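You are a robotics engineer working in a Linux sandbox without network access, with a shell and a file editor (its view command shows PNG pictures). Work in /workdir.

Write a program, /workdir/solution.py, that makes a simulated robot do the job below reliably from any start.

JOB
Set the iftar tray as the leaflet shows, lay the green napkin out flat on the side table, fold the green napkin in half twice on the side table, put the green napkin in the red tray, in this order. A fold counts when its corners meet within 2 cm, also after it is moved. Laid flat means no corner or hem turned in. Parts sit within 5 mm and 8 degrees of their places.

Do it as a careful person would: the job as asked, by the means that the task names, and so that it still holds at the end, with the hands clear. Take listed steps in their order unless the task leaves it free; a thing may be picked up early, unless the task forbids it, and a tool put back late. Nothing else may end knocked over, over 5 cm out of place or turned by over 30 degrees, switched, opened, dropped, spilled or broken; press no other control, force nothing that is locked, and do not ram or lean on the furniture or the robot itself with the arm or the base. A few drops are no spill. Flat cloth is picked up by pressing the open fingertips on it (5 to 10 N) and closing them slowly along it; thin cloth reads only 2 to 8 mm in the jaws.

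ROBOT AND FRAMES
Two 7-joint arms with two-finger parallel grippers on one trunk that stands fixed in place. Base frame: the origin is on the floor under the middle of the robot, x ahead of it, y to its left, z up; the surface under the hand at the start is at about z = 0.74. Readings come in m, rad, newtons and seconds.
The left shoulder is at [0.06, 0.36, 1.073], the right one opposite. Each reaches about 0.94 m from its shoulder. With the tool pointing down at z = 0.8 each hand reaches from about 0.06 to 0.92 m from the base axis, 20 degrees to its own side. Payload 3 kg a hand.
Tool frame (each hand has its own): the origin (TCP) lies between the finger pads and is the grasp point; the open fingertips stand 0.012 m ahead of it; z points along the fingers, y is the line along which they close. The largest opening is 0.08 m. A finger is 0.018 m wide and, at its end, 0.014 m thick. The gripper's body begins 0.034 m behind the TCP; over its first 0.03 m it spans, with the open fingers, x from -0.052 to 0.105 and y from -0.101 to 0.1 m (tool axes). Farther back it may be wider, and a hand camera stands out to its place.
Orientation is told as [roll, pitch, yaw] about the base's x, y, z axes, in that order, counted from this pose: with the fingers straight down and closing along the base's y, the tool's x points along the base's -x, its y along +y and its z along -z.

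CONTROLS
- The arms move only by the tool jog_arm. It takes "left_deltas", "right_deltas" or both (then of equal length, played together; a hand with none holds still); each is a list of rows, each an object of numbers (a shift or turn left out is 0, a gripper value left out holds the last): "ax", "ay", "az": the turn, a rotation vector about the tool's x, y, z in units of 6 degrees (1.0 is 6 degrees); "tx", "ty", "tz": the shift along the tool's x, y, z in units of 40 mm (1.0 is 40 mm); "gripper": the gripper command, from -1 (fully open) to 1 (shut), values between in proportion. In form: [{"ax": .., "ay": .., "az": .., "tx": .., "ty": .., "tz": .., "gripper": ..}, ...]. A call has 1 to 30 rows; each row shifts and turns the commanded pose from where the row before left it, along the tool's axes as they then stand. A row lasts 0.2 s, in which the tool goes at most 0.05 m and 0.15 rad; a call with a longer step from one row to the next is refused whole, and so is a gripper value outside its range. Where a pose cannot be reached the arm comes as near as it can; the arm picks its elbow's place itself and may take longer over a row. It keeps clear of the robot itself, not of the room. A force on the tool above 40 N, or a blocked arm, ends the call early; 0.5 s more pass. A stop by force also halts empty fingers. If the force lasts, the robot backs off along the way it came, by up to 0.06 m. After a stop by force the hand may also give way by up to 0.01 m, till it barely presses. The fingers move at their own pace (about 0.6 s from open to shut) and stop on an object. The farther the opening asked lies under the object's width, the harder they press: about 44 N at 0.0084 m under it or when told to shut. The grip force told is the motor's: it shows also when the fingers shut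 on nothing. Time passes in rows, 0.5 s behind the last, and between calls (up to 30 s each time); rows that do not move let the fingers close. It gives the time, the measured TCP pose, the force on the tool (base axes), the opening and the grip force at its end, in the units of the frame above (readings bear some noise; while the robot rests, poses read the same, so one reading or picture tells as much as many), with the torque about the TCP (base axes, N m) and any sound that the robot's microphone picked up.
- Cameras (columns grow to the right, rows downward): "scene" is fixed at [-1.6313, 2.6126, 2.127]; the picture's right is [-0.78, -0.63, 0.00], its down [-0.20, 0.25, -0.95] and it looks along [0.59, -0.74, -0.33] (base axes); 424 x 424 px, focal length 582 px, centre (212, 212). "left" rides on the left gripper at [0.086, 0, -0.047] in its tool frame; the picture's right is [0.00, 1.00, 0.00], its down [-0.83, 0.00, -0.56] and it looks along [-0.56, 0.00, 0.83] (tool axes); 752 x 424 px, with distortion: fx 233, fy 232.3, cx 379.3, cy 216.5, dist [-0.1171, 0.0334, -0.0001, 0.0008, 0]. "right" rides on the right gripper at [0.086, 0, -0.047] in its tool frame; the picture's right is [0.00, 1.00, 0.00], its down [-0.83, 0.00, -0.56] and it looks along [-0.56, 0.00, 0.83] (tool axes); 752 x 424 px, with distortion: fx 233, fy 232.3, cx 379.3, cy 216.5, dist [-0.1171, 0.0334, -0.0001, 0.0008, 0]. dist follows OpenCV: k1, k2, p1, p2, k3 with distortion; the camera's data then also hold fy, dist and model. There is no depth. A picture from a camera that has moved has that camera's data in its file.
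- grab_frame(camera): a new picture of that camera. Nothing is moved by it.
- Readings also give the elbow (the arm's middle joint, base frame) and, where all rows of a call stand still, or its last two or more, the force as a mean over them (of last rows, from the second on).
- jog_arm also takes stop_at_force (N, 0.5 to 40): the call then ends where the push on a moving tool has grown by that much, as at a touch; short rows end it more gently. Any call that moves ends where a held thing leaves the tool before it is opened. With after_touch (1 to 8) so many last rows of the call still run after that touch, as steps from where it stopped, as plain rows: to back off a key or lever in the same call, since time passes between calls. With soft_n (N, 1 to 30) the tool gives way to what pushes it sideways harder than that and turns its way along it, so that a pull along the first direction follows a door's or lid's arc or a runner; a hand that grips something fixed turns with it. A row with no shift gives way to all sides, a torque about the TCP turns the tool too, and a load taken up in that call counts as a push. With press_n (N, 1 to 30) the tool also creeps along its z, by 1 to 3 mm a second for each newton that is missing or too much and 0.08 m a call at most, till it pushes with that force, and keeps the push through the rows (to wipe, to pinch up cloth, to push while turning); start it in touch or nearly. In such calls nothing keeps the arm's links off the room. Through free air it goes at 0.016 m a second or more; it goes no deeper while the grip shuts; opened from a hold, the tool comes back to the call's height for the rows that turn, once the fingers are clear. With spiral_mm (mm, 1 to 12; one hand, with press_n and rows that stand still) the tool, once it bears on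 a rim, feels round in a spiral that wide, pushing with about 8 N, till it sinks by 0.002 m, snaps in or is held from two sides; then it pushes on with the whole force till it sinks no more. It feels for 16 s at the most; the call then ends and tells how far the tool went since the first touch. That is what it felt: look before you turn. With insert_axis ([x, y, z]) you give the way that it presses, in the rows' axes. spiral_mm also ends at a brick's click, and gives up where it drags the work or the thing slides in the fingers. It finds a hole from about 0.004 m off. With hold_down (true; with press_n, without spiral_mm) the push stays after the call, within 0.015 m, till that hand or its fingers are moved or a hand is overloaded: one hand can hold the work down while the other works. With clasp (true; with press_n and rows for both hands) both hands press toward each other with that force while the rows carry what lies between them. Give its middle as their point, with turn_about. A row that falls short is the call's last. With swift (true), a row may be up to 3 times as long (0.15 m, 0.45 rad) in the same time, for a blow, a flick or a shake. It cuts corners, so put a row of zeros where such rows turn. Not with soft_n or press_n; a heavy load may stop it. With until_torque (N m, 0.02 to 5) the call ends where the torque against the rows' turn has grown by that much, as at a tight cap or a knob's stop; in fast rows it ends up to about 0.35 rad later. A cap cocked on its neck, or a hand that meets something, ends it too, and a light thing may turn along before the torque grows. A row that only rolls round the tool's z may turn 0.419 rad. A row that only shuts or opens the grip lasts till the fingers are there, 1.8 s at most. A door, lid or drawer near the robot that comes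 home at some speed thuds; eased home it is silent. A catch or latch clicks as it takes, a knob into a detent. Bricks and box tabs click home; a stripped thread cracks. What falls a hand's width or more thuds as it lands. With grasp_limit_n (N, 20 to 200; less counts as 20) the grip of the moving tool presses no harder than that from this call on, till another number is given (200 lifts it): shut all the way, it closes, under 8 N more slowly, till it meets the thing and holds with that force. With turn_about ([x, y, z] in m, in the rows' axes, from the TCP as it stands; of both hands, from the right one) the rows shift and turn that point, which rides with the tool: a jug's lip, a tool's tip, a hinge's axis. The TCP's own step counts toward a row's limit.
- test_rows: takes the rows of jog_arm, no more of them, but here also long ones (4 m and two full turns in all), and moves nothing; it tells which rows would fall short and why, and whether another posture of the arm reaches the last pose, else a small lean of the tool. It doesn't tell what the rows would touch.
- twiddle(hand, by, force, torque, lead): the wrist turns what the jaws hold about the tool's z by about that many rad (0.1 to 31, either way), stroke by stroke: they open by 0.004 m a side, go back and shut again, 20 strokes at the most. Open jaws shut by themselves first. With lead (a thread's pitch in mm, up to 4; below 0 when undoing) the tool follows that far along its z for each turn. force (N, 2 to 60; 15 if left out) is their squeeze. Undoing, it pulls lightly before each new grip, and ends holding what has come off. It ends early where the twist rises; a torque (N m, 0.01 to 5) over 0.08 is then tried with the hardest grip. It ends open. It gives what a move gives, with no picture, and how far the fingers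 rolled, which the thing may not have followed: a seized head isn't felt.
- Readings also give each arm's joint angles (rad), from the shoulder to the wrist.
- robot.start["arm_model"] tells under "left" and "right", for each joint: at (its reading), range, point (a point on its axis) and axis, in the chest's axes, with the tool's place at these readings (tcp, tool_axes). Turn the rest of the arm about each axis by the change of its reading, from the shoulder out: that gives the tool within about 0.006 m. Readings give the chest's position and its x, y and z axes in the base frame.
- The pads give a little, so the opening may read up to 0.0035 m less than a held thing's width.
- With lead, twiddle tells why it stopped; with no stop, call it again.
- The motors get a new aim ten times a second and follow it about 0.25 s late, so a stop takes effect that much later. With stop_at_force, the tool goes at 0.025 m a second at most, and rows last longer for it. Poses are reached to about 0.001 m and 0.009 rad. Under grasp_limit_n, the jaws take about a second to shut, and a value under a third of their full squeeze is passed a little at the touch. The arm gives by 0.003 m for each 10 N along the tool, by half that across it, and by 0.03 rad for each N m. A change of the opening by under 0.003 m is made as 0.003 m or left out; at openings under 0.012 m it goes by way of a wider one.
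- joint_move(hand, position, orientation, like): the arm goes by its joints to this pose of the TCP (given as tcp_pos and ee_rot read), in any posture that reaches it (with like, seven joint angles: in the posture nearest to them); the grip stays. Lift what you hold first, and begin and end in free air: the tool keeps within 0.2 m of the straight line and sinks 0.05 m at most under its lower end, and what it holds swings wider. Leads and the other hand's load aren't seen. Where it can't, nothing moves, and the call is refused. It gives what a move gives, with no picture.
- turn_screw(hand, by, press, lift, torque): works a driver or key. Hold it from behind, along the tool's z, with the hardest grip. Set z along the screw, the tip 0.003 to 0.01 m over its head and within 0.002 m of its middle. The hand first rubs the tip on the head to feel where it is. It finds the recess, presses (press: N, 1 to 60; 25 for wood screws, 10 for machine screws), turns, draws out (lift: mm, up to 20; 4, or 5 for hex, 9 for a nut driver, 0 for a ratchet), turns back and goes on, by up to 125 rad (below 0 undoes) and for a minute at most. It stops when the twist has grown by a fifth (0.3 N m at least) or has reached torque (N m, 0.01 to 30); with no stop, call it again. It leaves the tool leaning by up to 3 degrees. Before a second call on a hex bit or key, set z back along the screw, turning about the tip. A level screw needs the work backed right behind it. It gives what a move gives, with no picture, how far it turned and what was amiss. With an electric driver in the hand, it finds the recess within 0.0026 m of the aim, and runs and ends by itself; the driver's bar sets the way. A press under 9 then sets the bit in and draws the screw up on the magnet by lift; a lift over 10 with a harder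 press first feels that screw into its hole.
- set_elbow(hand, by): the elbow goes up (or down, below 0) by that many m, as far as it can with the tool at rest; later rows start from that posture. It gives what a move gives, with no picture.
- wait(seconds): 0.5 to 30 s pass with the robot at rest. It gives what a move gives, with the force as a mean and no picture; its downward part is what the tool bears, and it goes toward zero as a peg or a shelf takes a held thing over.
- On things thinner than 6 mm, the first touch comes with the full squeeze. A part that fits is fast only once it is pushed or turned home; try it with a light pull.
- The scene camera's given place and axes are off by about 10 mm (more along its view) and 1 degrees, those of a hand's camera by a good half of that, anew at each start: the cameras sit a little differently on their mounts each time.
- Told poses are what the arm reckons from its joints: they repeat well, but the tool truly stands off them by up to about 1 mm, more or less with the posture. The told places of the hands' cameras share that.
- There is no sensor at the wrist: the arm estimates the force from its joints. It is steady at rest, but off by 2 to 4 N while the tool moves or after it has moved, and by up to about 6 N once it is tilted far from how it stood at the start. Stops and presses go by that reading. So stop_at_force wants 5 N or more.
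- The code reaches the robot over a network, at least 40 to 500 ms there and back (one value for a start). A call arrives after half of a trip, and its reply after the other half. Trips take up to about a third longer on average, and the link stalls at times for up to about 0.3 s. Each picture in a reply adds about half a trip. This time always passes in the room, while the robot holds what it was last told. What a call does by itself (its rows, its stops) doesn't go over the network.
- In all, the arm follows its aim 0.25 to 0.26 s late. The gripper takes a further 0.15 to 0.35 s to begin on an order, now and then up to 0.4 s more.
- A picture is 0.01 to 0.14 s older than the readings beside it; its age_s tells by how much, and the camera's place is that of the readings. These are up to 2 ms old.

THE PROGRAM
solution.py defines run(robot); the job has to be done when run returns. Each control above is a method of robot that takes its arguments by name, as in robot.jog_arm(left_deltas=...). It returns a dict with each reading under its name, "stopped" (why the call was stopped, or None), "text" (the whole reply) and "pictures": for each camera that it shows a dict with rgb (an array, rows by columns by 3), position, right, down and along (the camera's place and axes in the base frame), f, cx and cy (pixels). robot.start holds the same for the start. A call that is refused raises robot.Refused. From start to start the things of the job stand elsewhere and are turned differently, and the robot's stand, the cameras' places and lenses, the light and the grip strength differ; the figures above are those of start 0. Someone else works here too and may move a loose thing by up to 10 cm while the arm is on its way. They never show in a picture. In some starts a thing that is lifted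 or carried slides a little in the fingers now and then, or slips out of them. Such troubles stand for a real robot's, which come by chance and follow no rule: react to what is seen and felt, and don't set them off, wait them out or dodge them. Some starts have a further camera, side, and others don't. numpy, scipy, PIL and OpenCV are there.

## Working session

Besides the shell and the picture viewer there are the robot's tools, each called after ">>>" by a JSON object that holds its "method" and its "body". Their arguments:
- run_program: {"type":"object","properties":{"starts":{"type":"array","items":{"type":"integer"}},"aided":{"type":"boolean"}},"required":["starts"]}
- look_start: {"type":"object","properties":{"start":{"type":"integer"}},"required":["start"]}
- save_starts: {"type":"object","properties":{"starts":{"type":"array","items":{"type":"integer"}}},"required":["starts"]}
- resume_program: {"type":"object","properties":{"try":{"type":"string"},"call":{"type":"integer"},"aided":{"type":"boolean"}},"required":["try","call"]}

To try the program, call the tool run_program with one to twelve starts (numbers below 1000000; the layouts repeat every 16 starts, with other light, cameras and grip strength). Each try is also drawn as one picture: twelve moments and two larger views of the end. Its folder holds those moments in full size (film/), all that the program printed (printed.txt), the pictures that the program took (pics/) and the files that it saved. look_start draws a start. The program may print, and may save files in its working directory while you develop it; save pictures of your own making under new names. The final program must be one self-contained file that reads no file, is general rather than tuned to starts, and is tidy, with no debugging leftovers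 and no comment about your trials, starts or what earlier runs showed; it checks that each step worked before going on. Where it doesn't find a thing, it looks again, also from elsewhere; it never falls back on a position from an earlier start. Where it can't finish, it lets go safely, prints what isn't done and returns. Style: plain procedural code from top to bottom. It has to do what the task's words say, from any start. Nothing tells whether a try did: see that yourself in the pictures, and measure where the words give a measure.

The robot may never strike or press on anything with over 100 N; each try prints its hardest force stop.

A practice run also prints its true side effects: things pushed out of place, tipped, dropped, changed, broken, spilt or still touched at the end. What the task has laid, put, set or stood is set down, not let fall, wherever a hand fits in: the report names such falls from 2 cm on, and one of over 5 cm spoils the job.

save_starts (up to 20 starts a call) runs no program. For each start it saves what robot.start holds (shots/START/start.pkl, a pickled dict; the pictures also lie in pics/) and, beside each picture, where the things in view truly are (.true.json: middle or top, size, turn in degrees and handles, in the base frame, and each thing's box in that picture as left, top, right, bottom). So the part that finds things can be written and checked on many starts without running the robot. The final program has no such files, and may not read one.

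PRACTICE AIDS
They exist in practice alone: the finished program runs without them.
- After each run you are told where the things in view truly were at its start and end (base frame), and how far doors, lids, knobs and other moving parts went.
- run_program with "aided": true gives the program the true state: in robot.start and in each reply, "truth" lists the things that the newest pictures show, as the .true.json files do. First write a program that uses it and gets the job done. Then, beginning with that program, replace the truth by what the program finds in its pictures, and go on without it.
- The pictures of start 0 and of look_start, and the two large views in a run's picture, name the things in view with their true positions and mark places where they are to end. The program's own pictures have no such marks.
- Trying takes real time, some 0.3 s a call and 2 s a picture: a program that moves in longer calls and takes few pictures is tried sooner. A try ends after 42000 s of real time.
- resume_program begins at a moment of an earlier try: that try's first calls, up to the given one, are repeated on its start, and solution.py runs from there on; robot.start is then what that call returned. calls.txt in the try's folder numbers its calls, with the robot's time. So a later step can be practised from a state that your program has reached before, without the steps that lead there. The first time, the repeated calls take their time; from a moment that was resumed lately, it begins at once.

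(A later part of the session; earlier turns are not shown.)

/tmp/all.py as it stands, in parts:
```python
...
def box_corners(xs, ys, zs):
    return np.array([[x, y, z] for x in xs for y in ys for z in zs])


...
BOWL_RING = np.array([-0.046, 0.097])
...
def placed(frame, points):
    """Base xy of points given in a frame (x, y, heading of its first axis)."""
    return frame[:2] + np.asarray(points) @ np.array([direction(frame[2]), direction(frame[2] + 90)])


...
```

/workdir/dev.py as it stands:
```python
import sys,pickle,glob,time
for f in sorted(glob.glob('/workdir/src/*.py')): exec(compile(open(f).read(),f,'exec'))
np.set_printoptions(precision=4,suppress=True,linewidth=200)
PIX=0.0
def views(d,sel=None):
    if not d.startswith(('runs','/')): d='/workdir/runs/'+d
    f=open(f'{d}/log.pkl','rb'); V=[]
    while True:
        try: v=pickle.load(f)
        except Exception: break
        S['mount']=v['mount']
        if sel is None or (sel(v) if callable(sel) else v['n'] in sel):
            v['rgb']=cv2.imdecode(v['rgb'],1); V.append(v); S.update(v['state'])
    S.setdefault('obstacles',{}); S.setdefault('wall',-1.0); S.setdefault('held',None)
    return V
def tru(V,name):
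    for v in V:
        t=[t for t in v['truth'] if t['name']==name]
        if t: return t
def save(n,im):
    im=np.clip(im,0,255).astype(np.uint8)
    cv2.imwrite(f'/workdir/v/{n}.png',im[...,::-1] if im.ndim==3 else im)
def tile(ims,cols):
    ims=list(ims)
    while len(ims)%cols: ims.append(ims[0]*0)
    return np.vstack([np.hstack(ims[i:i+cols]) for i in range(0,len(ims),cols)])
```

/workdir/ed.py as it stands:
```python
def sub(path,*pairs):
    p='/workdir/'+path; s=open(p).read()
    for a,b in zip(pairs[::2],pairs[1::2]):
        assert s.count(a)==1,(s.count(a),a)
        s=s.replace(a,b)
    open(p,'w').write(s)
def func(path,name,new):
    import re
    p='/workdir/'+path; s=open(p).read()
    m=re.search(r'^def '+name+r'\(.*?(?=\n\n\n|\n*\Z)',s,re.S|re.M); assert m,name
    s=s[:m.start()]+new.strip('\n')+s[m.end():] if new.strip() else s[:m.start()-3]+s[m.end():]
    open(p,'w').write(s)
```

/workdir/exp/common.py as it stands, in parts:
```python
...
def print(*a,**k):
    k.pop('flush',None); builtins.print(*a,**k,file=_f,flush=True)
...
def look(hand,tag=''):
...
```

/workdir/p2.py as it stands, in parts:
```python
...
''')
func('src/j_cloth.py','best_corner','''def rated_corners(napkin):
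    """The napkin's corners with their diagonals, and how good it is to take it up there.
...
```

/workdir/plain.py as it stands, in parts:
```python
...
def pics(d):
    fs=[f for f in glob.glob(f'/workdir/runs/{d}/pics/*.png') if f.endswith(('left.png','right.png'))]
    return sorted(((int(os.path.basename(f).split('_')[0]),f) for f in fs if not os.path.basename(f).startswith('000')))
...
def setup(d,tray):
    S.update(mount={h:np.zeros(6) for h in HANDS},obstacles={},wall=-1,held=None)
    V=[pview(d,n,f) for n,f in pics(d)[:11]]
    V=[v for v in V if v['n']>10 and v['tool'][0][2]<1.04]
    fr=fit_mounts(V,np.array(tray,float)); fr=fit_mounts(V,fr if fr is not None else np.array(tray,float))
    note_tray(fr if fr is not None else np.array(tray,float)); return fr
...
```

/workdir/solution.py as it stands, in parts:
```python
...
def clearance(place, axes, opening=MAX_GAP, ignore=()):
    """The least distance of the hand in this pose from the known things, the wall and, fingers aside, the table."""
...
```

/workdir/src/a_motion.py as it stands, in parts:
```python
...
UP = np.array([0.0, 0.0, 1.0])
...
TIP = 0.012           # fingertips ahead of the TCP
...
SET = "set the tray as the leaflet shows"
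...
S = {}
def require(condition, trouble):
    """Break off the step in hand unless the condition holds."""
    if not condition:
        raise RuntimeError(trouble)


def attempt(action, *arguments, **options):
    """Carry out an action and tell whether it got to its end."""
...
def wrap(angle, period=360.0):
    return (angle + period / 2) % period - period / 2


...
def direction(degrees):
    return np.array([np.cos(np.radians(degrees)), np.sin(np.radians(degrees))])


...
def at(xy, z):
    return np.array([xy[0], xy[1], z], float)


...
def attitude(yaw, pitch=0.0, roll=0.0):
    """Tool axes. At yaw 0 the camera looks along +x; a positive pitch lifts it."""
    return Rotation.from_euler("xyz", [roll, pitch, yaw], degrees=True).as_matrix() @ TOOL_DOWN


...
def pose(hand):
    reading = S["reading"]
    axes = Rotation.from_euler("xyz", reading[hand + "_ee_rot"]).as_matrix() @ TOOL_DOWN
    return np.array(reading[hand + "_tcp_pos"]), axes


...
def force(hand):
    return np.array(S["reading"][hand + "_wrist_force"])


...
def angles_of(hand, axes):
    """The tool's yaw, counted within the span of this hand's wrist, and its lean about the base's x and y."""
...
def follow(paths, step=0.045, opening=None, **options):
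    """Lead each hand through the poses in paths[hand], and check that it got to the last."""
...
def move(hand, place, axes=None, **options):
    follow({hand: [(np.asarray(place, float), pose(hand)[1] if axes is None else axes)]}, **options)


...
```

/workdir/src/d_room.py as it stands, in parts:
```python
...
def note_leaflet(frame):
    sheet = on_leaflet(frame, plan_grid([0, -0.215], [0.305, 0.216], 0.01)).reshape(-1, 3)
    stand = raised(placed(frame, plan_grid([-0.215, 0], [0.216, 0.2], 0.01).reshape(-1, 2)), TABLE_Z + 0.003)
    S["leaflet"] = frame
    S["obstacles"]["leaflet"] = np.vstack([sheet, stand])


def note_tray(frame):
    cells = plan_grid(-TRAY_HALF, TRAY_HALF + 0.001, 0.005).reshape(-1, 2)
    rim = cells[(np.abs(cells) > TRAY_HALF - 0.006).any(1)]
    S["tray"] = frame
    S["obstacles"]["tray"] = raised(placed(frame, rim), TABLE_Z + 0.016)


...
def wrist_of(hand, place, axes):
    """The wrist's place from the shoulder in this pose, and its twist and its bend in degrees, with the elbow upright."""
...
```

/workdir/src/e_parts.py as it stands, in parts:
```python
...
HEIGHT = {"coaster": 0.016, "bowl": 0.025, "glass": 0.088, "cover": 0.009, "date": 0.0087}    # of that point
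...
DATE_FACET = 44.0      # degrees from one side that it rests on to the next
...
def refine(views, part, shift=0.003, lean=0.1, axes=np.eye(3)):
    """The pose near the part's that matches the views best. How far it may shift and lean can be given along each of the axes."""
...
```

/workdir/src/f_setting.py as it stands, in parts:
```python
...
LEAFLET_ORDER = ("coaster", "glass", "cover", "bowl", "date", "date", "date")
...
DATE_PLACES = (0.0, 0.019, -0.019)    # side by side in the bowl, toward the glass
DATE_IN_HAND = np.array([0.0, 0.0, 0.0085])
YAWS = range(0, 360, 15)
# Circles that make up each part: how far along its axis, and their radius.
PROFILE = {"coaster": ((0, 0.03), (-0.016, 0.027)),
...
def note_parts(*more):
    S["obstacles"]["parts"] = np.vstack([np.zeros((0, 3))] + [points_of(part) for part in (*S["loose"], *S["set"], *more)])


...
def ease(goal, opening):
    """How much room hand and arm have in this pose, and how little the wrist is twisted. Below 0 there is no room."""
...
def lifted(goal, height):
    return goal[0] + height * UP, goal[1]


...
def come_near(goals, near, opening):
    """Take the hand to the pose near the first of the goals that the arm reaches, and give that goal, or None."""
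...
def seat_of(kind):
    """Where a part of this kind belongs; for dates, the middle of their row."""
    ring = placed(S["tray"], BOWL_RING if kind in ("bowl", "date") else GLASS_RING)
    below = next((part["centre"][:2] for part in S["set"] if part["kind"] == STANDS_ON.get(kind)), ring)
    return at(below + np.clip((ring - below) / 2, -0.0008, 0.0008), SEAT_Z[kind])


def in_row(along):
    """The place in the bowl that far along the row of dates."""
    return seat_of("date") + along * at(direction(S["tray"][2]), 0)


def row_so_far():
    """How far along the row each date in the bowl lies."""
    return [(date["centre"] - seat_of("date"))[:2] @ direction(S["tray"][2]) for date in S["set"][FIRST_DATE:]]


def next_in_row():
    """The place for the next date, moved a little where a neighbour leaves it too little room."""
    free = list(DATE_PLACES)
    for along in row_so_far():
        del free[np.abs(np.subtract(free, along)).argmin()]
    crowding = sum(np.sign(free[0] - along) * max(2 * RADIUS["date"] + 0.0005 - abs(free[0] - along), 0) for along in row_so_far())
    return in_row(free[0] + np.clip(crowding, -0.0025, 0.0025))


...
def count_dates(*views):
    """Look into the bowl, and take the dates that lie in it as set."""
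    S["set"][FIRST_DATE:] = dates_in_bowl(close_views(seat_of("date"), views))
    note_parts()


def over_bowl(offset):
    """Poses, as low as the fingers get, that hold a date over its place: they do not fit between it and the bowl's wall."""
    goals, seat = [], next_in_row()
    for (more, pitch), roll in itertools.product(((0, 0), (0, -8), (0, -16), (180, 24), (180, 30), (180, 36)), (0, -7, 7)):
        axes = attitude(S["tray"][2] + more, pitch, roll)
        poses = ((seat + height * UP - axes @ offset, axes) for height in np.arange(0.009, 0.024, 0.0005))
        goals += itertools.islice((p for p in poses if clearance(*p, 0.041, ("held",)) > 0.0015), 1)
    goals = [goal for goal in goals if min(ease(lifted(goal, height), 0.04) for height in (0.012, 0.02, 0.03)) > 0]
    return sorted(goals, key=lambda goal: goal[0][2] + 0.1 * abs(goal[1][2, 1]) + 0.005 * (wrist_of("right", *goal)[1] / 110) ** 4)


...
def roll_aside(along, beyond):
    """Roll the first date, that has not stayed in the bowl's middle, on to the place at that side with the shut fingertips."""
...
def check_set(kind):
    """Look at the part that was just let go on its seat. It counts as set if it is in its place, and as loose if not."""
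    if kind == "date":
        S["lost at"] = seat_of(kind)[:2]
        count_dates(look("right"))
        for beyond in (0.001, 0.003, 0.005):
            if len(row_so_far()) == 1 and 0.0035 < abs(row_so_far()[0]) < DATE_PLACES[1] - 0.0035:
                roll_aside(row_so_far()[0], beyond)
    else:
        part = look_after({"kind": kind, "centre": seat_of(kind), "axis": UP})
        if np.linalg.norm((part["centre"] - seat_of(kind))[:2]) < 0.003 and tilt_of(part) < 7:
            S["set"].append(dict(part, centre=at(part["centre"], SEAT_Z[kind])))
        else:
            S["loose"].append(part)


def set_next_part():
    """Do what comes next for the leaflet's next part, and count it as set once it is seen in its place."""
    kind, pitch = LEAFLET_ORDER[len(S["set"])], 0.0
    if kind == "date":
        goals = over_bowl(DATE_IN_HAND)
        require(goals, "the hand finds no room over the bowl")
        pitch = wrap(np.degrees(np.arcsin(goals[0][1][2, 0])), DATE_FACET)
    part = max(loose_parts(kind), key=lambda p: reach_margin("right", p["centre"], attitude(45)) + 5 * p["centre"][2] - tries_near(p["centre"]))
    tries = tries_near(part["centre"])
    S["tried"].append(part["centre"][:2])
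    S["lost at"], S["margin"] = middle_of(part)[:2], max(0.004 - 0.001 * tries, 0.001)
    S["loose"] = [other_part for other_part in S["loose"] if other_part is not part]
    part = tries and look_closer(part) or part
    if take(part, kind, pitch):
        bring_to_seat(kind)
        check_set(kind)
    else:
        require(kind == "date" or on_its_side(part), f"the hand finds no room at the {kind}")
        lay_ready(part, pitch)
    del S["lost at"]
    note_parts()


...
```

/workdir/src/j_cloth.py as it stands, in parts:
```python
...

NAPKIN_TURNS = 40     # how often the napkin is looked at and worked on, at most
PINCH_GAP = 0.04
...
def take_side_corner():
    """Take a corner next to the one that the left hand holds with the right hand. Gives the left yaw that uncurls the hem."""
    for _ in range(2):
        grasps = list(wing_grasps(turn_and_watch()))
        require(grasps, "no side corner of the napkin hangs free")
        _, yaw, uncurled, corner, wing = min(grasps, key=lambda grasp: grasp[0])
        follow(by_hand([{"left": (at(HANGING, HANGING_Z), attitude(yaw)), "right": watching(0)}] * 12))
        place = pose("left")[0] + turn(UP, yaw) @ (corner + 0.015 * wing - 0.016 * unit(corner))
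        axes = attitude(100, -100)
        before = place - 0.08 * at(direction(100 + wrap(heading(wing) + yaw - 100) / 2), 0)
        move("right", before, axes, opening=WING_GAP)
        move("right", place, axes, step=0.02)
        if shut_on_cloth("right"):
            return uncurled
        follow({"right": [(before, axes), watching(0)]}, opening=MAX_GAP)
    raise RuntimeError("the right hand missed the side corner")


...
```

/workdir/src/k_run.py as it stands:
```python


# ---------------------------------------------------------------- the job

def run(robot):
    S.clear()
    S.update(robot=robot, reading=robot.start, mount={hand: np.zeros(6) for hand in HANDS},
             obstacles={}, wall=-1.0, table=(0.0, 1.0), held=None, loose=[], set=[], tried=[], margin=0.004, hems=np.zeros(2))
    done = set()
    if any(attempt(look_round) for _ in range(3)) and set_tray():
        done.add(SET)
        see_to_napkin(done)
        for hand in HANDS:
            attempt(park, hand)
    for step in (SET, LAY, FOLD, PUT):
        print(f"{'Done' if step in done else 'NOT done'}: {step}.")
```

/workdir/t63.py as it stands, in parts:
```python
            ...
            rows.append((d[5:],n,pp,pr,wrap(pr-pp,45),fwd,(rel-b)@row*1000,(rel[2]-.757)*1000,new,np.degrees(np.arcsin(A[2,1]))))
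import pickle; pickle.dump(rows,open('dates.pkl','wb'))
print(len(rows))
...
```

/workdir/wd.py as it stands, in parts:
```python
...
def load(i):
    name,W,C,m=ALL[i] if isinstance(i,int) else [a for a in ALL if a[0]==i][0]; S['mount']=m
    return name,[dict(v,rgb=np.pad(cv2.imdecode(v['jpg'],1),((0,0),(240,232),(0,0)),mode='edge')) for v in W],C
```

View /workdir/runs/118_start105/film.png

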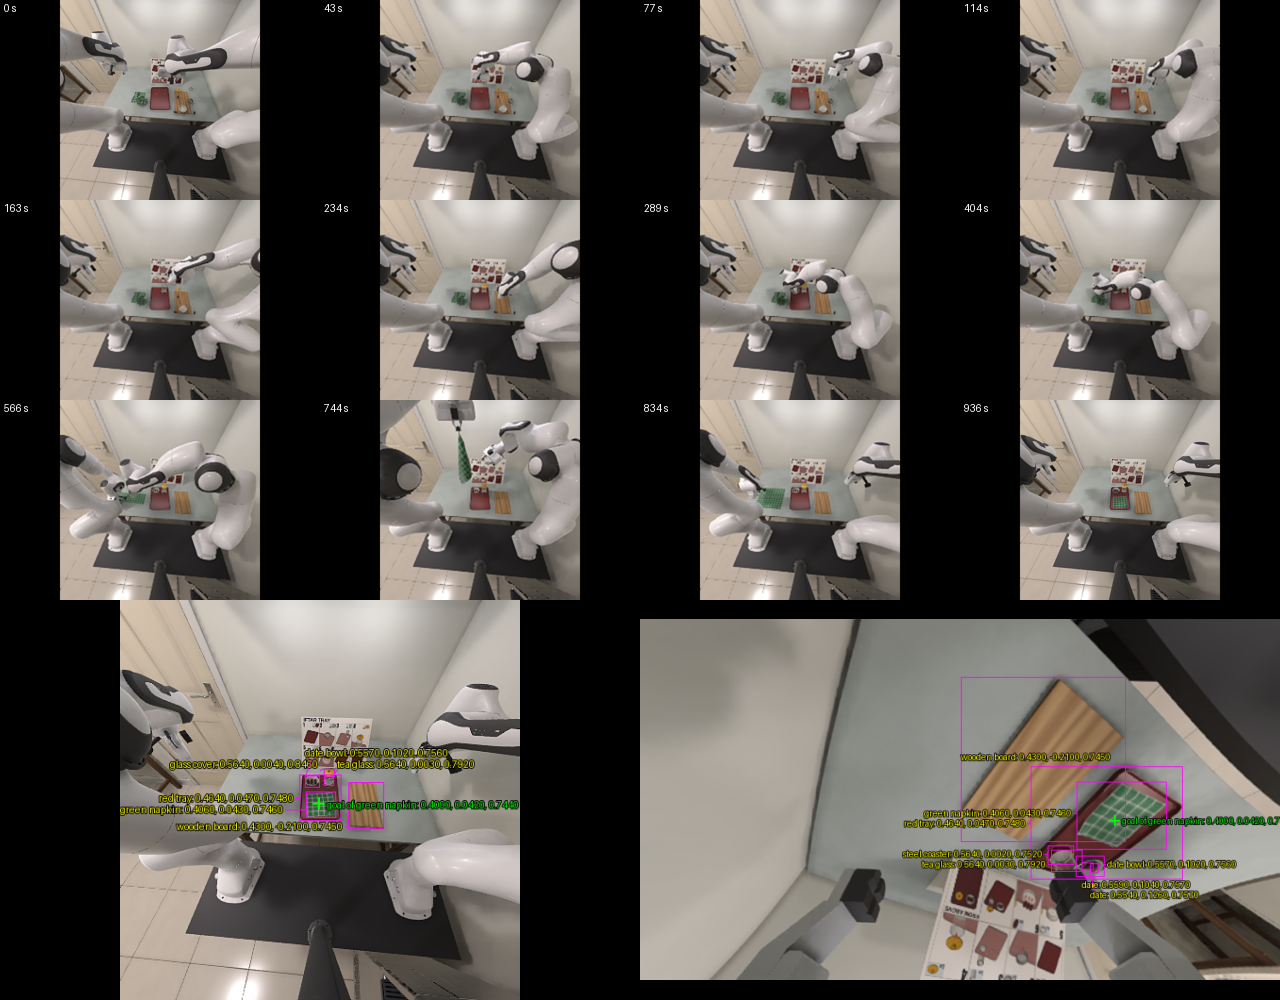

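```bash
cd /workdir && cat > t64.py <<'E'
exec(open('plain.py').read())
for d,t in (('118_start105',(.464,.047,-85)),('118_start109',(.542,-.252,-103)),('118_start103',(.411,-.118,91))):
    setup(d,t); print(d,S['tray'].round(4).tolist(),S['mount']['right'].round(5).tolist())
    C=[l.split() for l in open(f'runs/{d}/calls.txt') if l[0].isdigit()]
    G=[int(c[0]) for c in C if c[3]=='grab_frame']
    print([(n,c) for (n,f),c in zip(pics(d),G) if 330<n<345])
E
python t64.py; python - <<'E'
from ed import sub,func
func('src/f_setting.py','roll_aside','''def roll_date(along, by, depth):
    """Roll the date that lies so far along the row on by that much, with an edge of the shut fingertips that deep on its top."""
    ways = []
    for more, pitch in ((180, 24), (180, 32), (0, -24), (0, -16), (0, -10)):
        axes = attitude(S["tray"][2] + more, pitch)
        edge = min(box_corners([-0.009, 0.009], [0], [TIP]) @ axes.T, key=lambda corner: corner[2])
        way = [(in_row(along - 0.0025 * np.sign(by) + part * 2 * by) + (HEIGHT["date"] - depth) * UP - edge, axes) for part in (0, 1)]
        if min(ease(lifted(goal, 0.012), 0.0) for goal in way) > 0:
            ways.append(way)
    require(ways and come_near(ways[0][:1], lambda g: lifted(g, 0.04), 0.0), "the hand finds no room over the bowl")
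    start, end = ways[0]
    follow({"right": [lifted(start, 0.004), start, start, end]}, step=0.002, stop_at_force=9)
    move("right", *lifted(end, 0.045), step=0.015)
    count_dates(look("right"))
''')
E
cat > exp/e34.py <<'E'
def run(robot):
    r=robot.start
    T=[t for t in r['truth']]
    here=np.array(r['right_tcp_pos'])
    tray,mount,leaf=min(CASES,key=lambda c:np.linalg.norm(placed(np.array(c[0]),BOWL_RING)-here[:2]))
    S.update(robot=robot, reading=r, mount={'left':np.zeros(6),'right':np.array(mount)}, obstacles={}, wall=-0.88, table=(0.2,1.0), held=None, loose=[], set=[], tried=[], margin=0.004)
    note_tray(np.array(tray)); note_leaflet(np.array(leaf))
    for k in LEAFLET_ORDER[:4]: S['set'].append({'kind':k,'centre':seat_of(k),'axis':UP})
    v=look('right'); S['set'][3]=refine([v],S['set'][3],(0.002,0.002,0),0)
    def show(tag):
        t=robot.grab_frame(camera='right')['truth']; b=np.array([x for x in t if x['name']=='date bowl'][0]['centre'])
        row=at(direction(tray[2]),0)
        print(tag,'bowl',((b[:2]-placed(np.array(tray),BOWL_RING))*1000).round(1),'true',[(round((np.array(x['centre'])-b)@row*1000,1),round(wrap(x.get('yaw_deg',x.get('yaw',0))-tray[2]-90,180))) for x in t if x['name']=='date' and np.linalg.norm(np.array(x['centre'])-b)<.04],'seen',np.round(np.array(row_so_far())*1000,1))
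    count_dates(v); show('start')
    j=jog
    def spy(rows,**o):
        s=j(rows,**o)
        if o.get('stop_at_force')==9: print('  force',force('right'),s,pose('right')[0].round(4),angles_of('right',pose('right')[1]).round())
        return s
    globals()['jog']=spy
    for depth in DEPTHS:
        al=max(row_so_far(),key=lambda a:min(abs(a-p) for p in DATE_PLACES)); goal=min(DATE_PLACES,key=lambda p:abs(al-p))
        if abs(goal-al)<0.003: break
        attempt(roll_date,al,goal-al,depth); show(f'depth {depth}')
DEPTHS=(0.0005,0.0015,0.0025)
E
python -c "
import json;t=json.load(open('shots/0/pics/000_scene.true.json')) if __import__('os').path.exists('shots/0/pics/000_scene.true.json') else None
print(str(t)[:500])"; cat build.sh
```

```text
118_start105 [0.4641, 0.0472, -84.8653] [-0.00582, 0.0015, 0.00734, -0.00628, 0.01513, -0.01461]
[(338, 301), (343, 306)]
118_start109 [0.5417, -0.2521, -103.085] [0.00705, -0.00056, -0.00466, -0.00569, 0.0071, -0.00665]
[(335, 298), (340, 302)]
118_start103 [0.4114, -0.1173, 91.326] [0.00191, 0.00652, -0.00164, 0.01791, 0.00121, 0.00491]
[(344, 304)]
{'time_s': 0.0, 'things': [{'name': 'red tray', 'centre': [0.552, -0.247, 0.748], 'size': [0.22, 0.32, 0.016], 'yaw': -87.0, 'tilt': 0, 'foot_top_z': [0.74, 0.756], 'box': [201, 231, 258, 248]}, {'name': 'steel coaster', 'centre': [0.555, -0.552, 0.758], 'size': [0.06, 0.058, 0.016], 'yaw': -90.0, 'tilt': 0, 'foot_top_z': [0.75, 0.766]}, {'name': 'tea glass', 'centre': [0.762, -0.505, 0.766], 'size': [0.058, 0.057, 0.088], 'yaw': -89.0, 'tilt': 87, 'foot_top_z': [0.727, 0.806], 'box': [221, 213,
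#!/bin/sh
cd /workdir; cat src/*.py exp/common.py exp/$1.py > solution.py; python3 -m py_compile solution.py
```

```bash
cd /workdir && cat >> exp/e34.py <<'E'
CASES=(([0.4641, 0.0472, -84.8653],[-0.00582, 0.0015, 0.00734, -0.00628, 0.01513, -0.01461],[.70,0.02,-90]),
([0.5417, -0.2521, -103.085],[0.00705, -0.00056, -0.00466, -0.00569, 0.0071, -0.00665],[.80,-.26,-90]),
([0.4114, -0.1173, 91.326],[0.00191, 0.00652, -0.00164, 0.01791, 0.00121, 0.00491],[.73,-.18,-109]))
E
cat src/*.py exp/e34.py > solution.py; python -m py_compile solution.py
```

```text
(no output)
```

>>> {"method": "resume_program", "body": {"try": "118_start105", "call": 293, "aided": true}}

```text
start 105: the program ran to its end; ended at 420 s after 45 calls; force stops 0; side effects: none; picture: runs/119_start105/film.png
truly, at the start (base frame, m): red tray middle [0.464, 0.047, 0.748], turned -85.0 degrees; steel coaster middle [0.437, -0.306, 0.755], turned 102.0 degrees; tea glass middle [0.65, -0.343, 0.767], turned 63.0 degrees; glass cover middle [0.593, -0.177, 0.763], turned 58.0 degrees; date bowl middle [0.325, -0.202, 0.762], turned 91.0 degrees; date middle [0.484, -0.164, 0.759], turned -14.0 degrees; date middle [0.285, -0.126, 0.759], turned 85.0 degrees; date middle [0.295, -0.326, 0.749], turned -22.0 degrees; green napkin middle [0.424, 0.277, 0.756], its own corners [[0.399, 0.245, 0.741], [0.338, 0.263, 0.75], [0.368, 0.312, 0.744], [0.532, 0.223, 0.741]], 30% lying open; side table top [0.625, 0.035, 0.74], turned -90.0 degrees; red tray top [0.409, 0.042, 0.744], turned -85.0 degrees; wooden board middle [0.43, -0.21, 0.745], turned -90.0 degrees
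truly, at the end (base frame, m): red tray middle [0.464, 0.047, 0.748], turned -85.0 degrees; steel coaster middle [0.564, 0.002, 0.752], turned 87.0 degrees; tea glass middle [0.564, 0.003, 0.792], turned 119.0 degrees; glass cover middle [0.564, 0.004, 0.846], turned 102.0 degrees; date bowl middle [0.558, 0.102, 0.756], turned 151.0 degrees; date middle [0.559, 0.103, 0.757], turned 4.0 degrees; date middle [0.559, 0.081, 0.757], turned 5.0 degrees; date middle [0.554, 0.125, 0.757], turned -171.0 degrees; green napkin middle [0.424, 0.277, 0.756], its own corners [[0.399, 0.245, 0.741], [0.338, 0.263, 0.75], [0.368, 0.312, 0.744], [0.532, 0.223, 0.741]], 30% lying open; side table top [0.625, 0.035, 0.74], turned -90.0 degrees; red tray top [0.409, 0.042, 0.744], turned -85.0 degrees; iftar tray leaflet middle [0.795, -0.025, 0.873], turned -88.0 degrees; wooden board middle [0.43, -0.21, 0.745], turned -90.0 degrees
start bowl [0.4 0.3] true [(np.float64(-1.8), -3), (np.float64(21.1), 0), (np.float64(-24.2), 4)] seen [ -1.8 -23.6  21.1]
  force [1.1 1.8 2.1] None [0.5564 0.1153 0.7805] [ 95. -24.  -2.]
depth 0.0005 bowl [1.4 0.3] true [(np.float64(-1.9), -3), (np.float64(21.0), 0), (np.float64(-24.3), 4)] seen [ -1.6 -23.2  21.1]
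  force [-0.6  0.6  8.1] None [0.5562 0.1149 0.7798] [ 95. -24.  -2.]
depth 0.0015 bowl [1.4 0.3] true [(np.float64(-0.9), -1), (np.float64(21.0), 0), (np.float64(-23.3), 4)] seen [ -0.7  21.3 -22.9]
  force [-1.3 -1.7  8.5] None [0.5571 0.1162 0.7803] [ 95. -24.  -2.]
depth 0.0025 bowl [1.4 0.3] true [(np.float64(-0.9), -1), (np.float64(21.0), 0), (np.float64(-23.3), 4)] seen [ -0.7  21.2 -23. ]
```

>>> {"method": "resume_program", "body": {"try": "118_start109", "call": 302, "aided": true}}

```text
start 109: the program ran to its end; ended at 460 s after 47 calls; force stops 0; side effects: none; picture: runs/120_start109/film.png
truly, at the start (base frame, m): red tray middle [0.542, -0.252, 0.748], turned -103.0 degrees; steel coaster middle [0.549, -0.569, 0.758], turned 94.0 degrees; tea glass middle [0.775, -0.566, 0.767], turned -96.0 degrees; glass cover middle [0.655, -0.454, 0.766], turned 57.0 degrees; date bowl middle [0.495, -0.474, 0.762], turned -90.0 degrees; date middle [0.395, -0.453, 0.759], turned 132.0 degrees; date middle [0.457, -0.583, 0.759], turned -96.0 degrees; date middle [0.405, -0.591, 0.759], turned -169.0 degrees; green napkin middle [0.573, -0.024, 0.754], its own corners [[0.533, -0.035, 0.741], [0.499, 0.035, 0.75], [0.552, 0.049, 0.742], [0.637, -0.142, 0.741]], 33% lying open; side table top [0.725, -0.265, 0.74], turned -90.0 degrees; red tray top [0.489, -0.239, 0.744], turned -103.0 degrees; wooden board middle [0.53, -0.51, 0.745], turned -90.0 degrees
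truly, at the end (base frame, m): red tray middle [0.542, -0.252, 0.748], turned -103.0 degrees; steel coaster middle [0.623, -0.325, 0.752], turned 80.0 degrees; tea glass middle [0.623, -0.324, 0.792], turned 33.0 degrees; glass cover middle [0.623, -0.325, 0.846], turned 58.0 degrees; date bowl middle [0.648, -0.231, 0.756], turned -34.0 degrees; date middle [0.395, -0.453, 0.759], turned 132.0 degrees; date middle [0.642, -0.242, 0.757], turned -14.0 degrees; green napkin middle [0.573, -0.024, 0.754], its own corners [[0.533, -0.035, 0.741], [0.499, 0.035, 0.75], [0.552, 0.049, 0.742], [0.637, -0.142, 0.741]], 33% lying open; side table top [0.725, -0.265, 0.74], turned -90.0 degrees; red tray top [0.489, -0.239, 0.744], turned -103.0 degrees; iftar tray leaflet middle [0.88, -0.309, 0.873], turned -89.0 degrees; wooden board middle [0.53, -0.51, 0.745], turned -90.0 degrees
start bowl [1.4 0.3] true [(np.float64(10.9), -2)] seen [10.3]
  force [-2.  -1.2  1.1] None [ 0.6413 -0.2516  0.7794] [ 77. -31.   7.]
  force [-2.6 -0.3  1. ] None [ 0.6408 -0.2538  0.7791] [ 77. -31.   7.]
depth 0.0005 bowl [1.4 0.3] true [(np.float64(10.9), -2)] seen [10.5]
  force [ 0.  -1.1  1.6] None [ 0.6421 -0.2523  0.7789] [ 77. -31.   7.]
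  force [ 0.2 -0.9  1.1] None [ 0.6417 -0.254   0.7789] [ 77. -31.   7.]
depth 0.0015 bowl [ 0.4 -1.7] true [(np.float64(11.8), -1)] seen [13.8]
  force [-1.8 -1.7  1.3] None [ 0.6416 -0.2512  0.7779] [ 77. -31.   7.]
depth 0.0025 bowl [ 1.4 -1.7] true [(np.float64(12.1), -1)] seen [13.4]
```

```bash
cd /workdir; python - <<'E'
import pickle,numpy as np
R=pickle.load(open('dates.pkl','rb'))
first={r[0]:r[8] for r in R if r[1]==0}
L=[]
for r in R:
    if r[1]>0 and r[0] in first and abs(first[r[0]])<6:
        s=np.sign(r[6]); L.append((round(s*(r[6]-first[r[0]]),1),round(s*(r[8]-r[6]),1),round(abs(r[8]),1)))
print(sorted((float(a),float(b),float(c)) for a,b,c in L))
from ed import sub,func
func('src/f_setting.py','roll_date','''def behind_date(along, side, axes, height, apart):
    """The pose in which the shut fingertips, that high over the bowl's floor, stand so far apart behind a date on its way to that side."""
    lowest = (box_corners([-0.009, 0.009], [0], [TIP]) @ axes.T)[:, 2].min()
    for back in np.arange(0, 0.035, 0.0003):
        place = in_row(along - side * back) + (height - HEIGHT["date"] - lowest) * UP
        across, _, ahead = (in_row(along) - place) @ axes
        if np.hypot(max(abs(across) - 0.009, 0), max(ahead - TIP, 0)) > HEIGHT["date"] + apart:
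            break
    return place, axes


def push_aside(along):
    """Push the first date, that has not stayed in the bowl's middle, on to the place at that side. The tips rise as it rolls."""
    side, ways = np.sign(along), []
    for height, (more, pitch) in itertools.product(np.arange(0.002, 0.012, 0.001), STANCES_OVER_BOWL):
        axes = attitude(S["tray"][2] + more, pitch)
        start, end = behind_date(along, side, axes, height, 0.002), behind_date(side * DATE_PLACES[1], side, axes, height + 0.002, 0.0)
        if min(clearance(*start, 0.0), ease(lifted(start, 0.03), 0.0), ease(lifted(end, 0.025), 0.0)) > 0.001:
            ways.append((start, end))
    require(ways and come_near(ways[0][:1], lambda g: lifted(g, 0.045), 0.0), "the hand finds no room in the bowl")
    follow({"right": list(ways[0])}, step=0.002, stop_at_force=6)
    follow({"right": [lifted(ways[0][0], 0.012), lifted(ways[0][0], 0.05)]}, step=0.01)
    count_dates(look("right"))
''')
sub('src/f_setting.py','''    for (more, pitch), roll in itertools.product(((0, 0), (0, -8), (0, -16), (180, 24), (180, 30), (180, 36)), (0, -7, 7)):''','''    for (more, pitch), roll in itertools.product(STANCES_OVER_BOWL, (0, -7, 7)):''',
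'''YAWS = range(0, 360, 15)
''','''STANCES_OVER_BOWL = ((0, 0), (0, -8), (0, -16), (180, 24), (180, 30), (180, 36))    # the hand's yaw from the tray's, and its pitch
YAWS = range(0, 360, 15)
''')
sub('exp/e34.py','''goal=min(DATE_PLACES,key=lambda p:abs(al-p))''','''goal=min(DATE_PLACES,key=lambda p:abs(al-p))''','attempt(roll_date,al,goal-al,depth)','attempt(push_aside,al)',"==9","==6")
E
cat src/*.py exp/e34.py > solution.py; python -m py_compile solution.py
```

```text
[(17.4, 0.9, 18.1), (17.5, 1.4, 19.9), (17.7, 0.4, 20.1), (17.7, 4.3, 23.0), (17.9, 1.1, 19.0), (17.9, 2.1, 21.0), (18.0, 2.0, 22.0), (18.1, 0.9, 18.9), (18.1, 1.1, 19.1), (18.2, 2.0, 21.4), (18.3, 0.1, 17.3), (18.3, 3.1, 21.4), (18.4, -0.5, 19.1), (18.5, 2.3, 24.7), (18.6, -1.2, 16.3), (18.6, 2.8, 21.4), (18.9, 0.4, 20.1), (18.9, 0.5, 19.4), (18.9, 0.7, 18.7), (19.1, -1.1, 20.0), (19.1, -0.1, 19.0), (19.1, 2.1, 22.2), (19.2, -0.1, 17.1), (19.2, 0.8, 22.2), (19.2, 1.0, 20.1), (19.3, -0.3, 18.0), (19.3, -0.2, 19.1), (19.3, 0.7, 20.0), (19.4, -0.6, 17.9), (19.4, -0.1, 19.2), (19.5, 0.5, 20.0), (19.5, 0.9, 21.6), (19.6, 3.0, 23.5), (19.7, 1.3, 18.9), (19.8, -0.7, 18.0), (20.2, -1.5, 18.7), (20.2, -0.8, 19.4), (20.2, 0.8, 20.0), (20.6, -1.4, 19.4), (20.7, -1.5, 18.2), (20.8, -1.7, 17.1), (20.8, 1.2, 22.2), (21.4, -3.0, 17.3), (22.5, -2.3, 16.3), (22.6, -0.6, 20.0)]
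```

>>> {"method": "resume_program", "body": {"try": "118_start109", "call": 302, "aided": true}}

```text
start 109: the program ran to its end; ended at 421 s after 19 calls; force stops 0; side effects: none; picture: runs/121_start109/film.png
truly, at the start (base frame, m): red tray middle [0.542, -0.252, 0.748], turned -103.0 degrees; steel coaster middle [0.549, -0.569, 0.758], turned 94.0 degrees; tea glass middle [0.775, -0.566, 0.767], turned -96.0 degrees; glass cover middle [0.655, -0.454, 0.766], turned 57.0 degrees; date bowl middle [0.495, -0.474, 0.762], turned -90.0 degrees; date middle [0.395, -0.453, 0.759], turned 132.0 degrees; date middle [0.457, -0.583, 0.759], turned -96.0 degrees; date middle [0.405, -0.591, 0.759], turned -169.0 degrees; green napkin middle [0.573, -0.024, 0.754], its own corners [[0.533, -0.035, 0.741], [0.499, 0.035, 0.75], [0.552, 0.049, 0.742], [0.637, -0.142, 0.741]], 33% lying open; side table top [0.725, -0.265, 0.74], turned -90.0 degrees; red tray top [0.489, -0.239, 0.744], turned -103.0 degrees; wooden board middle [0.53, -0.51, 0.745], turned -90.0 degrees
truly, at the end (base frame, m): red tray middle [0.542, -0.252, 0.748], turned -103.0 degrees; steel coaster middle [0.623, -0.325, 0.752], turned 80.0 degrees; tea glass middle [0.623, -0.324, 0.792], turned 33.0 degrees; glass cover middle [0.623, -0.325, 0.846], turned 58.0 degrees; date bowl middle [0.648, -0.229, 0.756], turned -34.0 degrees; date middle [0.395, -0.453, 0.759], turned 132.0 degrees; date middle [0.641, -0.246, 0.757], turned -14.0 degrees; date middle [0.405, -0.591, 0.759], turned -169.0 degrees; green napkin middle [0.573, -0.024, 0.754], its own corners [[0.533, -0.035, 0.741], [0.499, 0.035, 0.75], [0.552, 0.049, 0.742], [0.637, -0.142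, 0.741]], 33% lying open; side table top [0.725, -0.265, 0.74], turned -90.0 degrees; red tray top [0.489, -0.239, 0.744], turned -103.0 degrees; iftar tray leaflet middle [0.88, -0.309, 0.873], turned -89.0 degrees; wooden board middle [0.53, -0.51, 0.745], turned -90.0 degrees
start bowl [1.4 0.3] true [(np.float64(10.9), -2)] seen [10.2]
  force [-2.3 -0.6  1.1] None [ 0.6474 -0.2264  0.7683] [ 77. -29.   7.]
depth 0.0005 bowl [1.4 0.3] true [(np.float64(18.1), -1)] seen [17.8]
```

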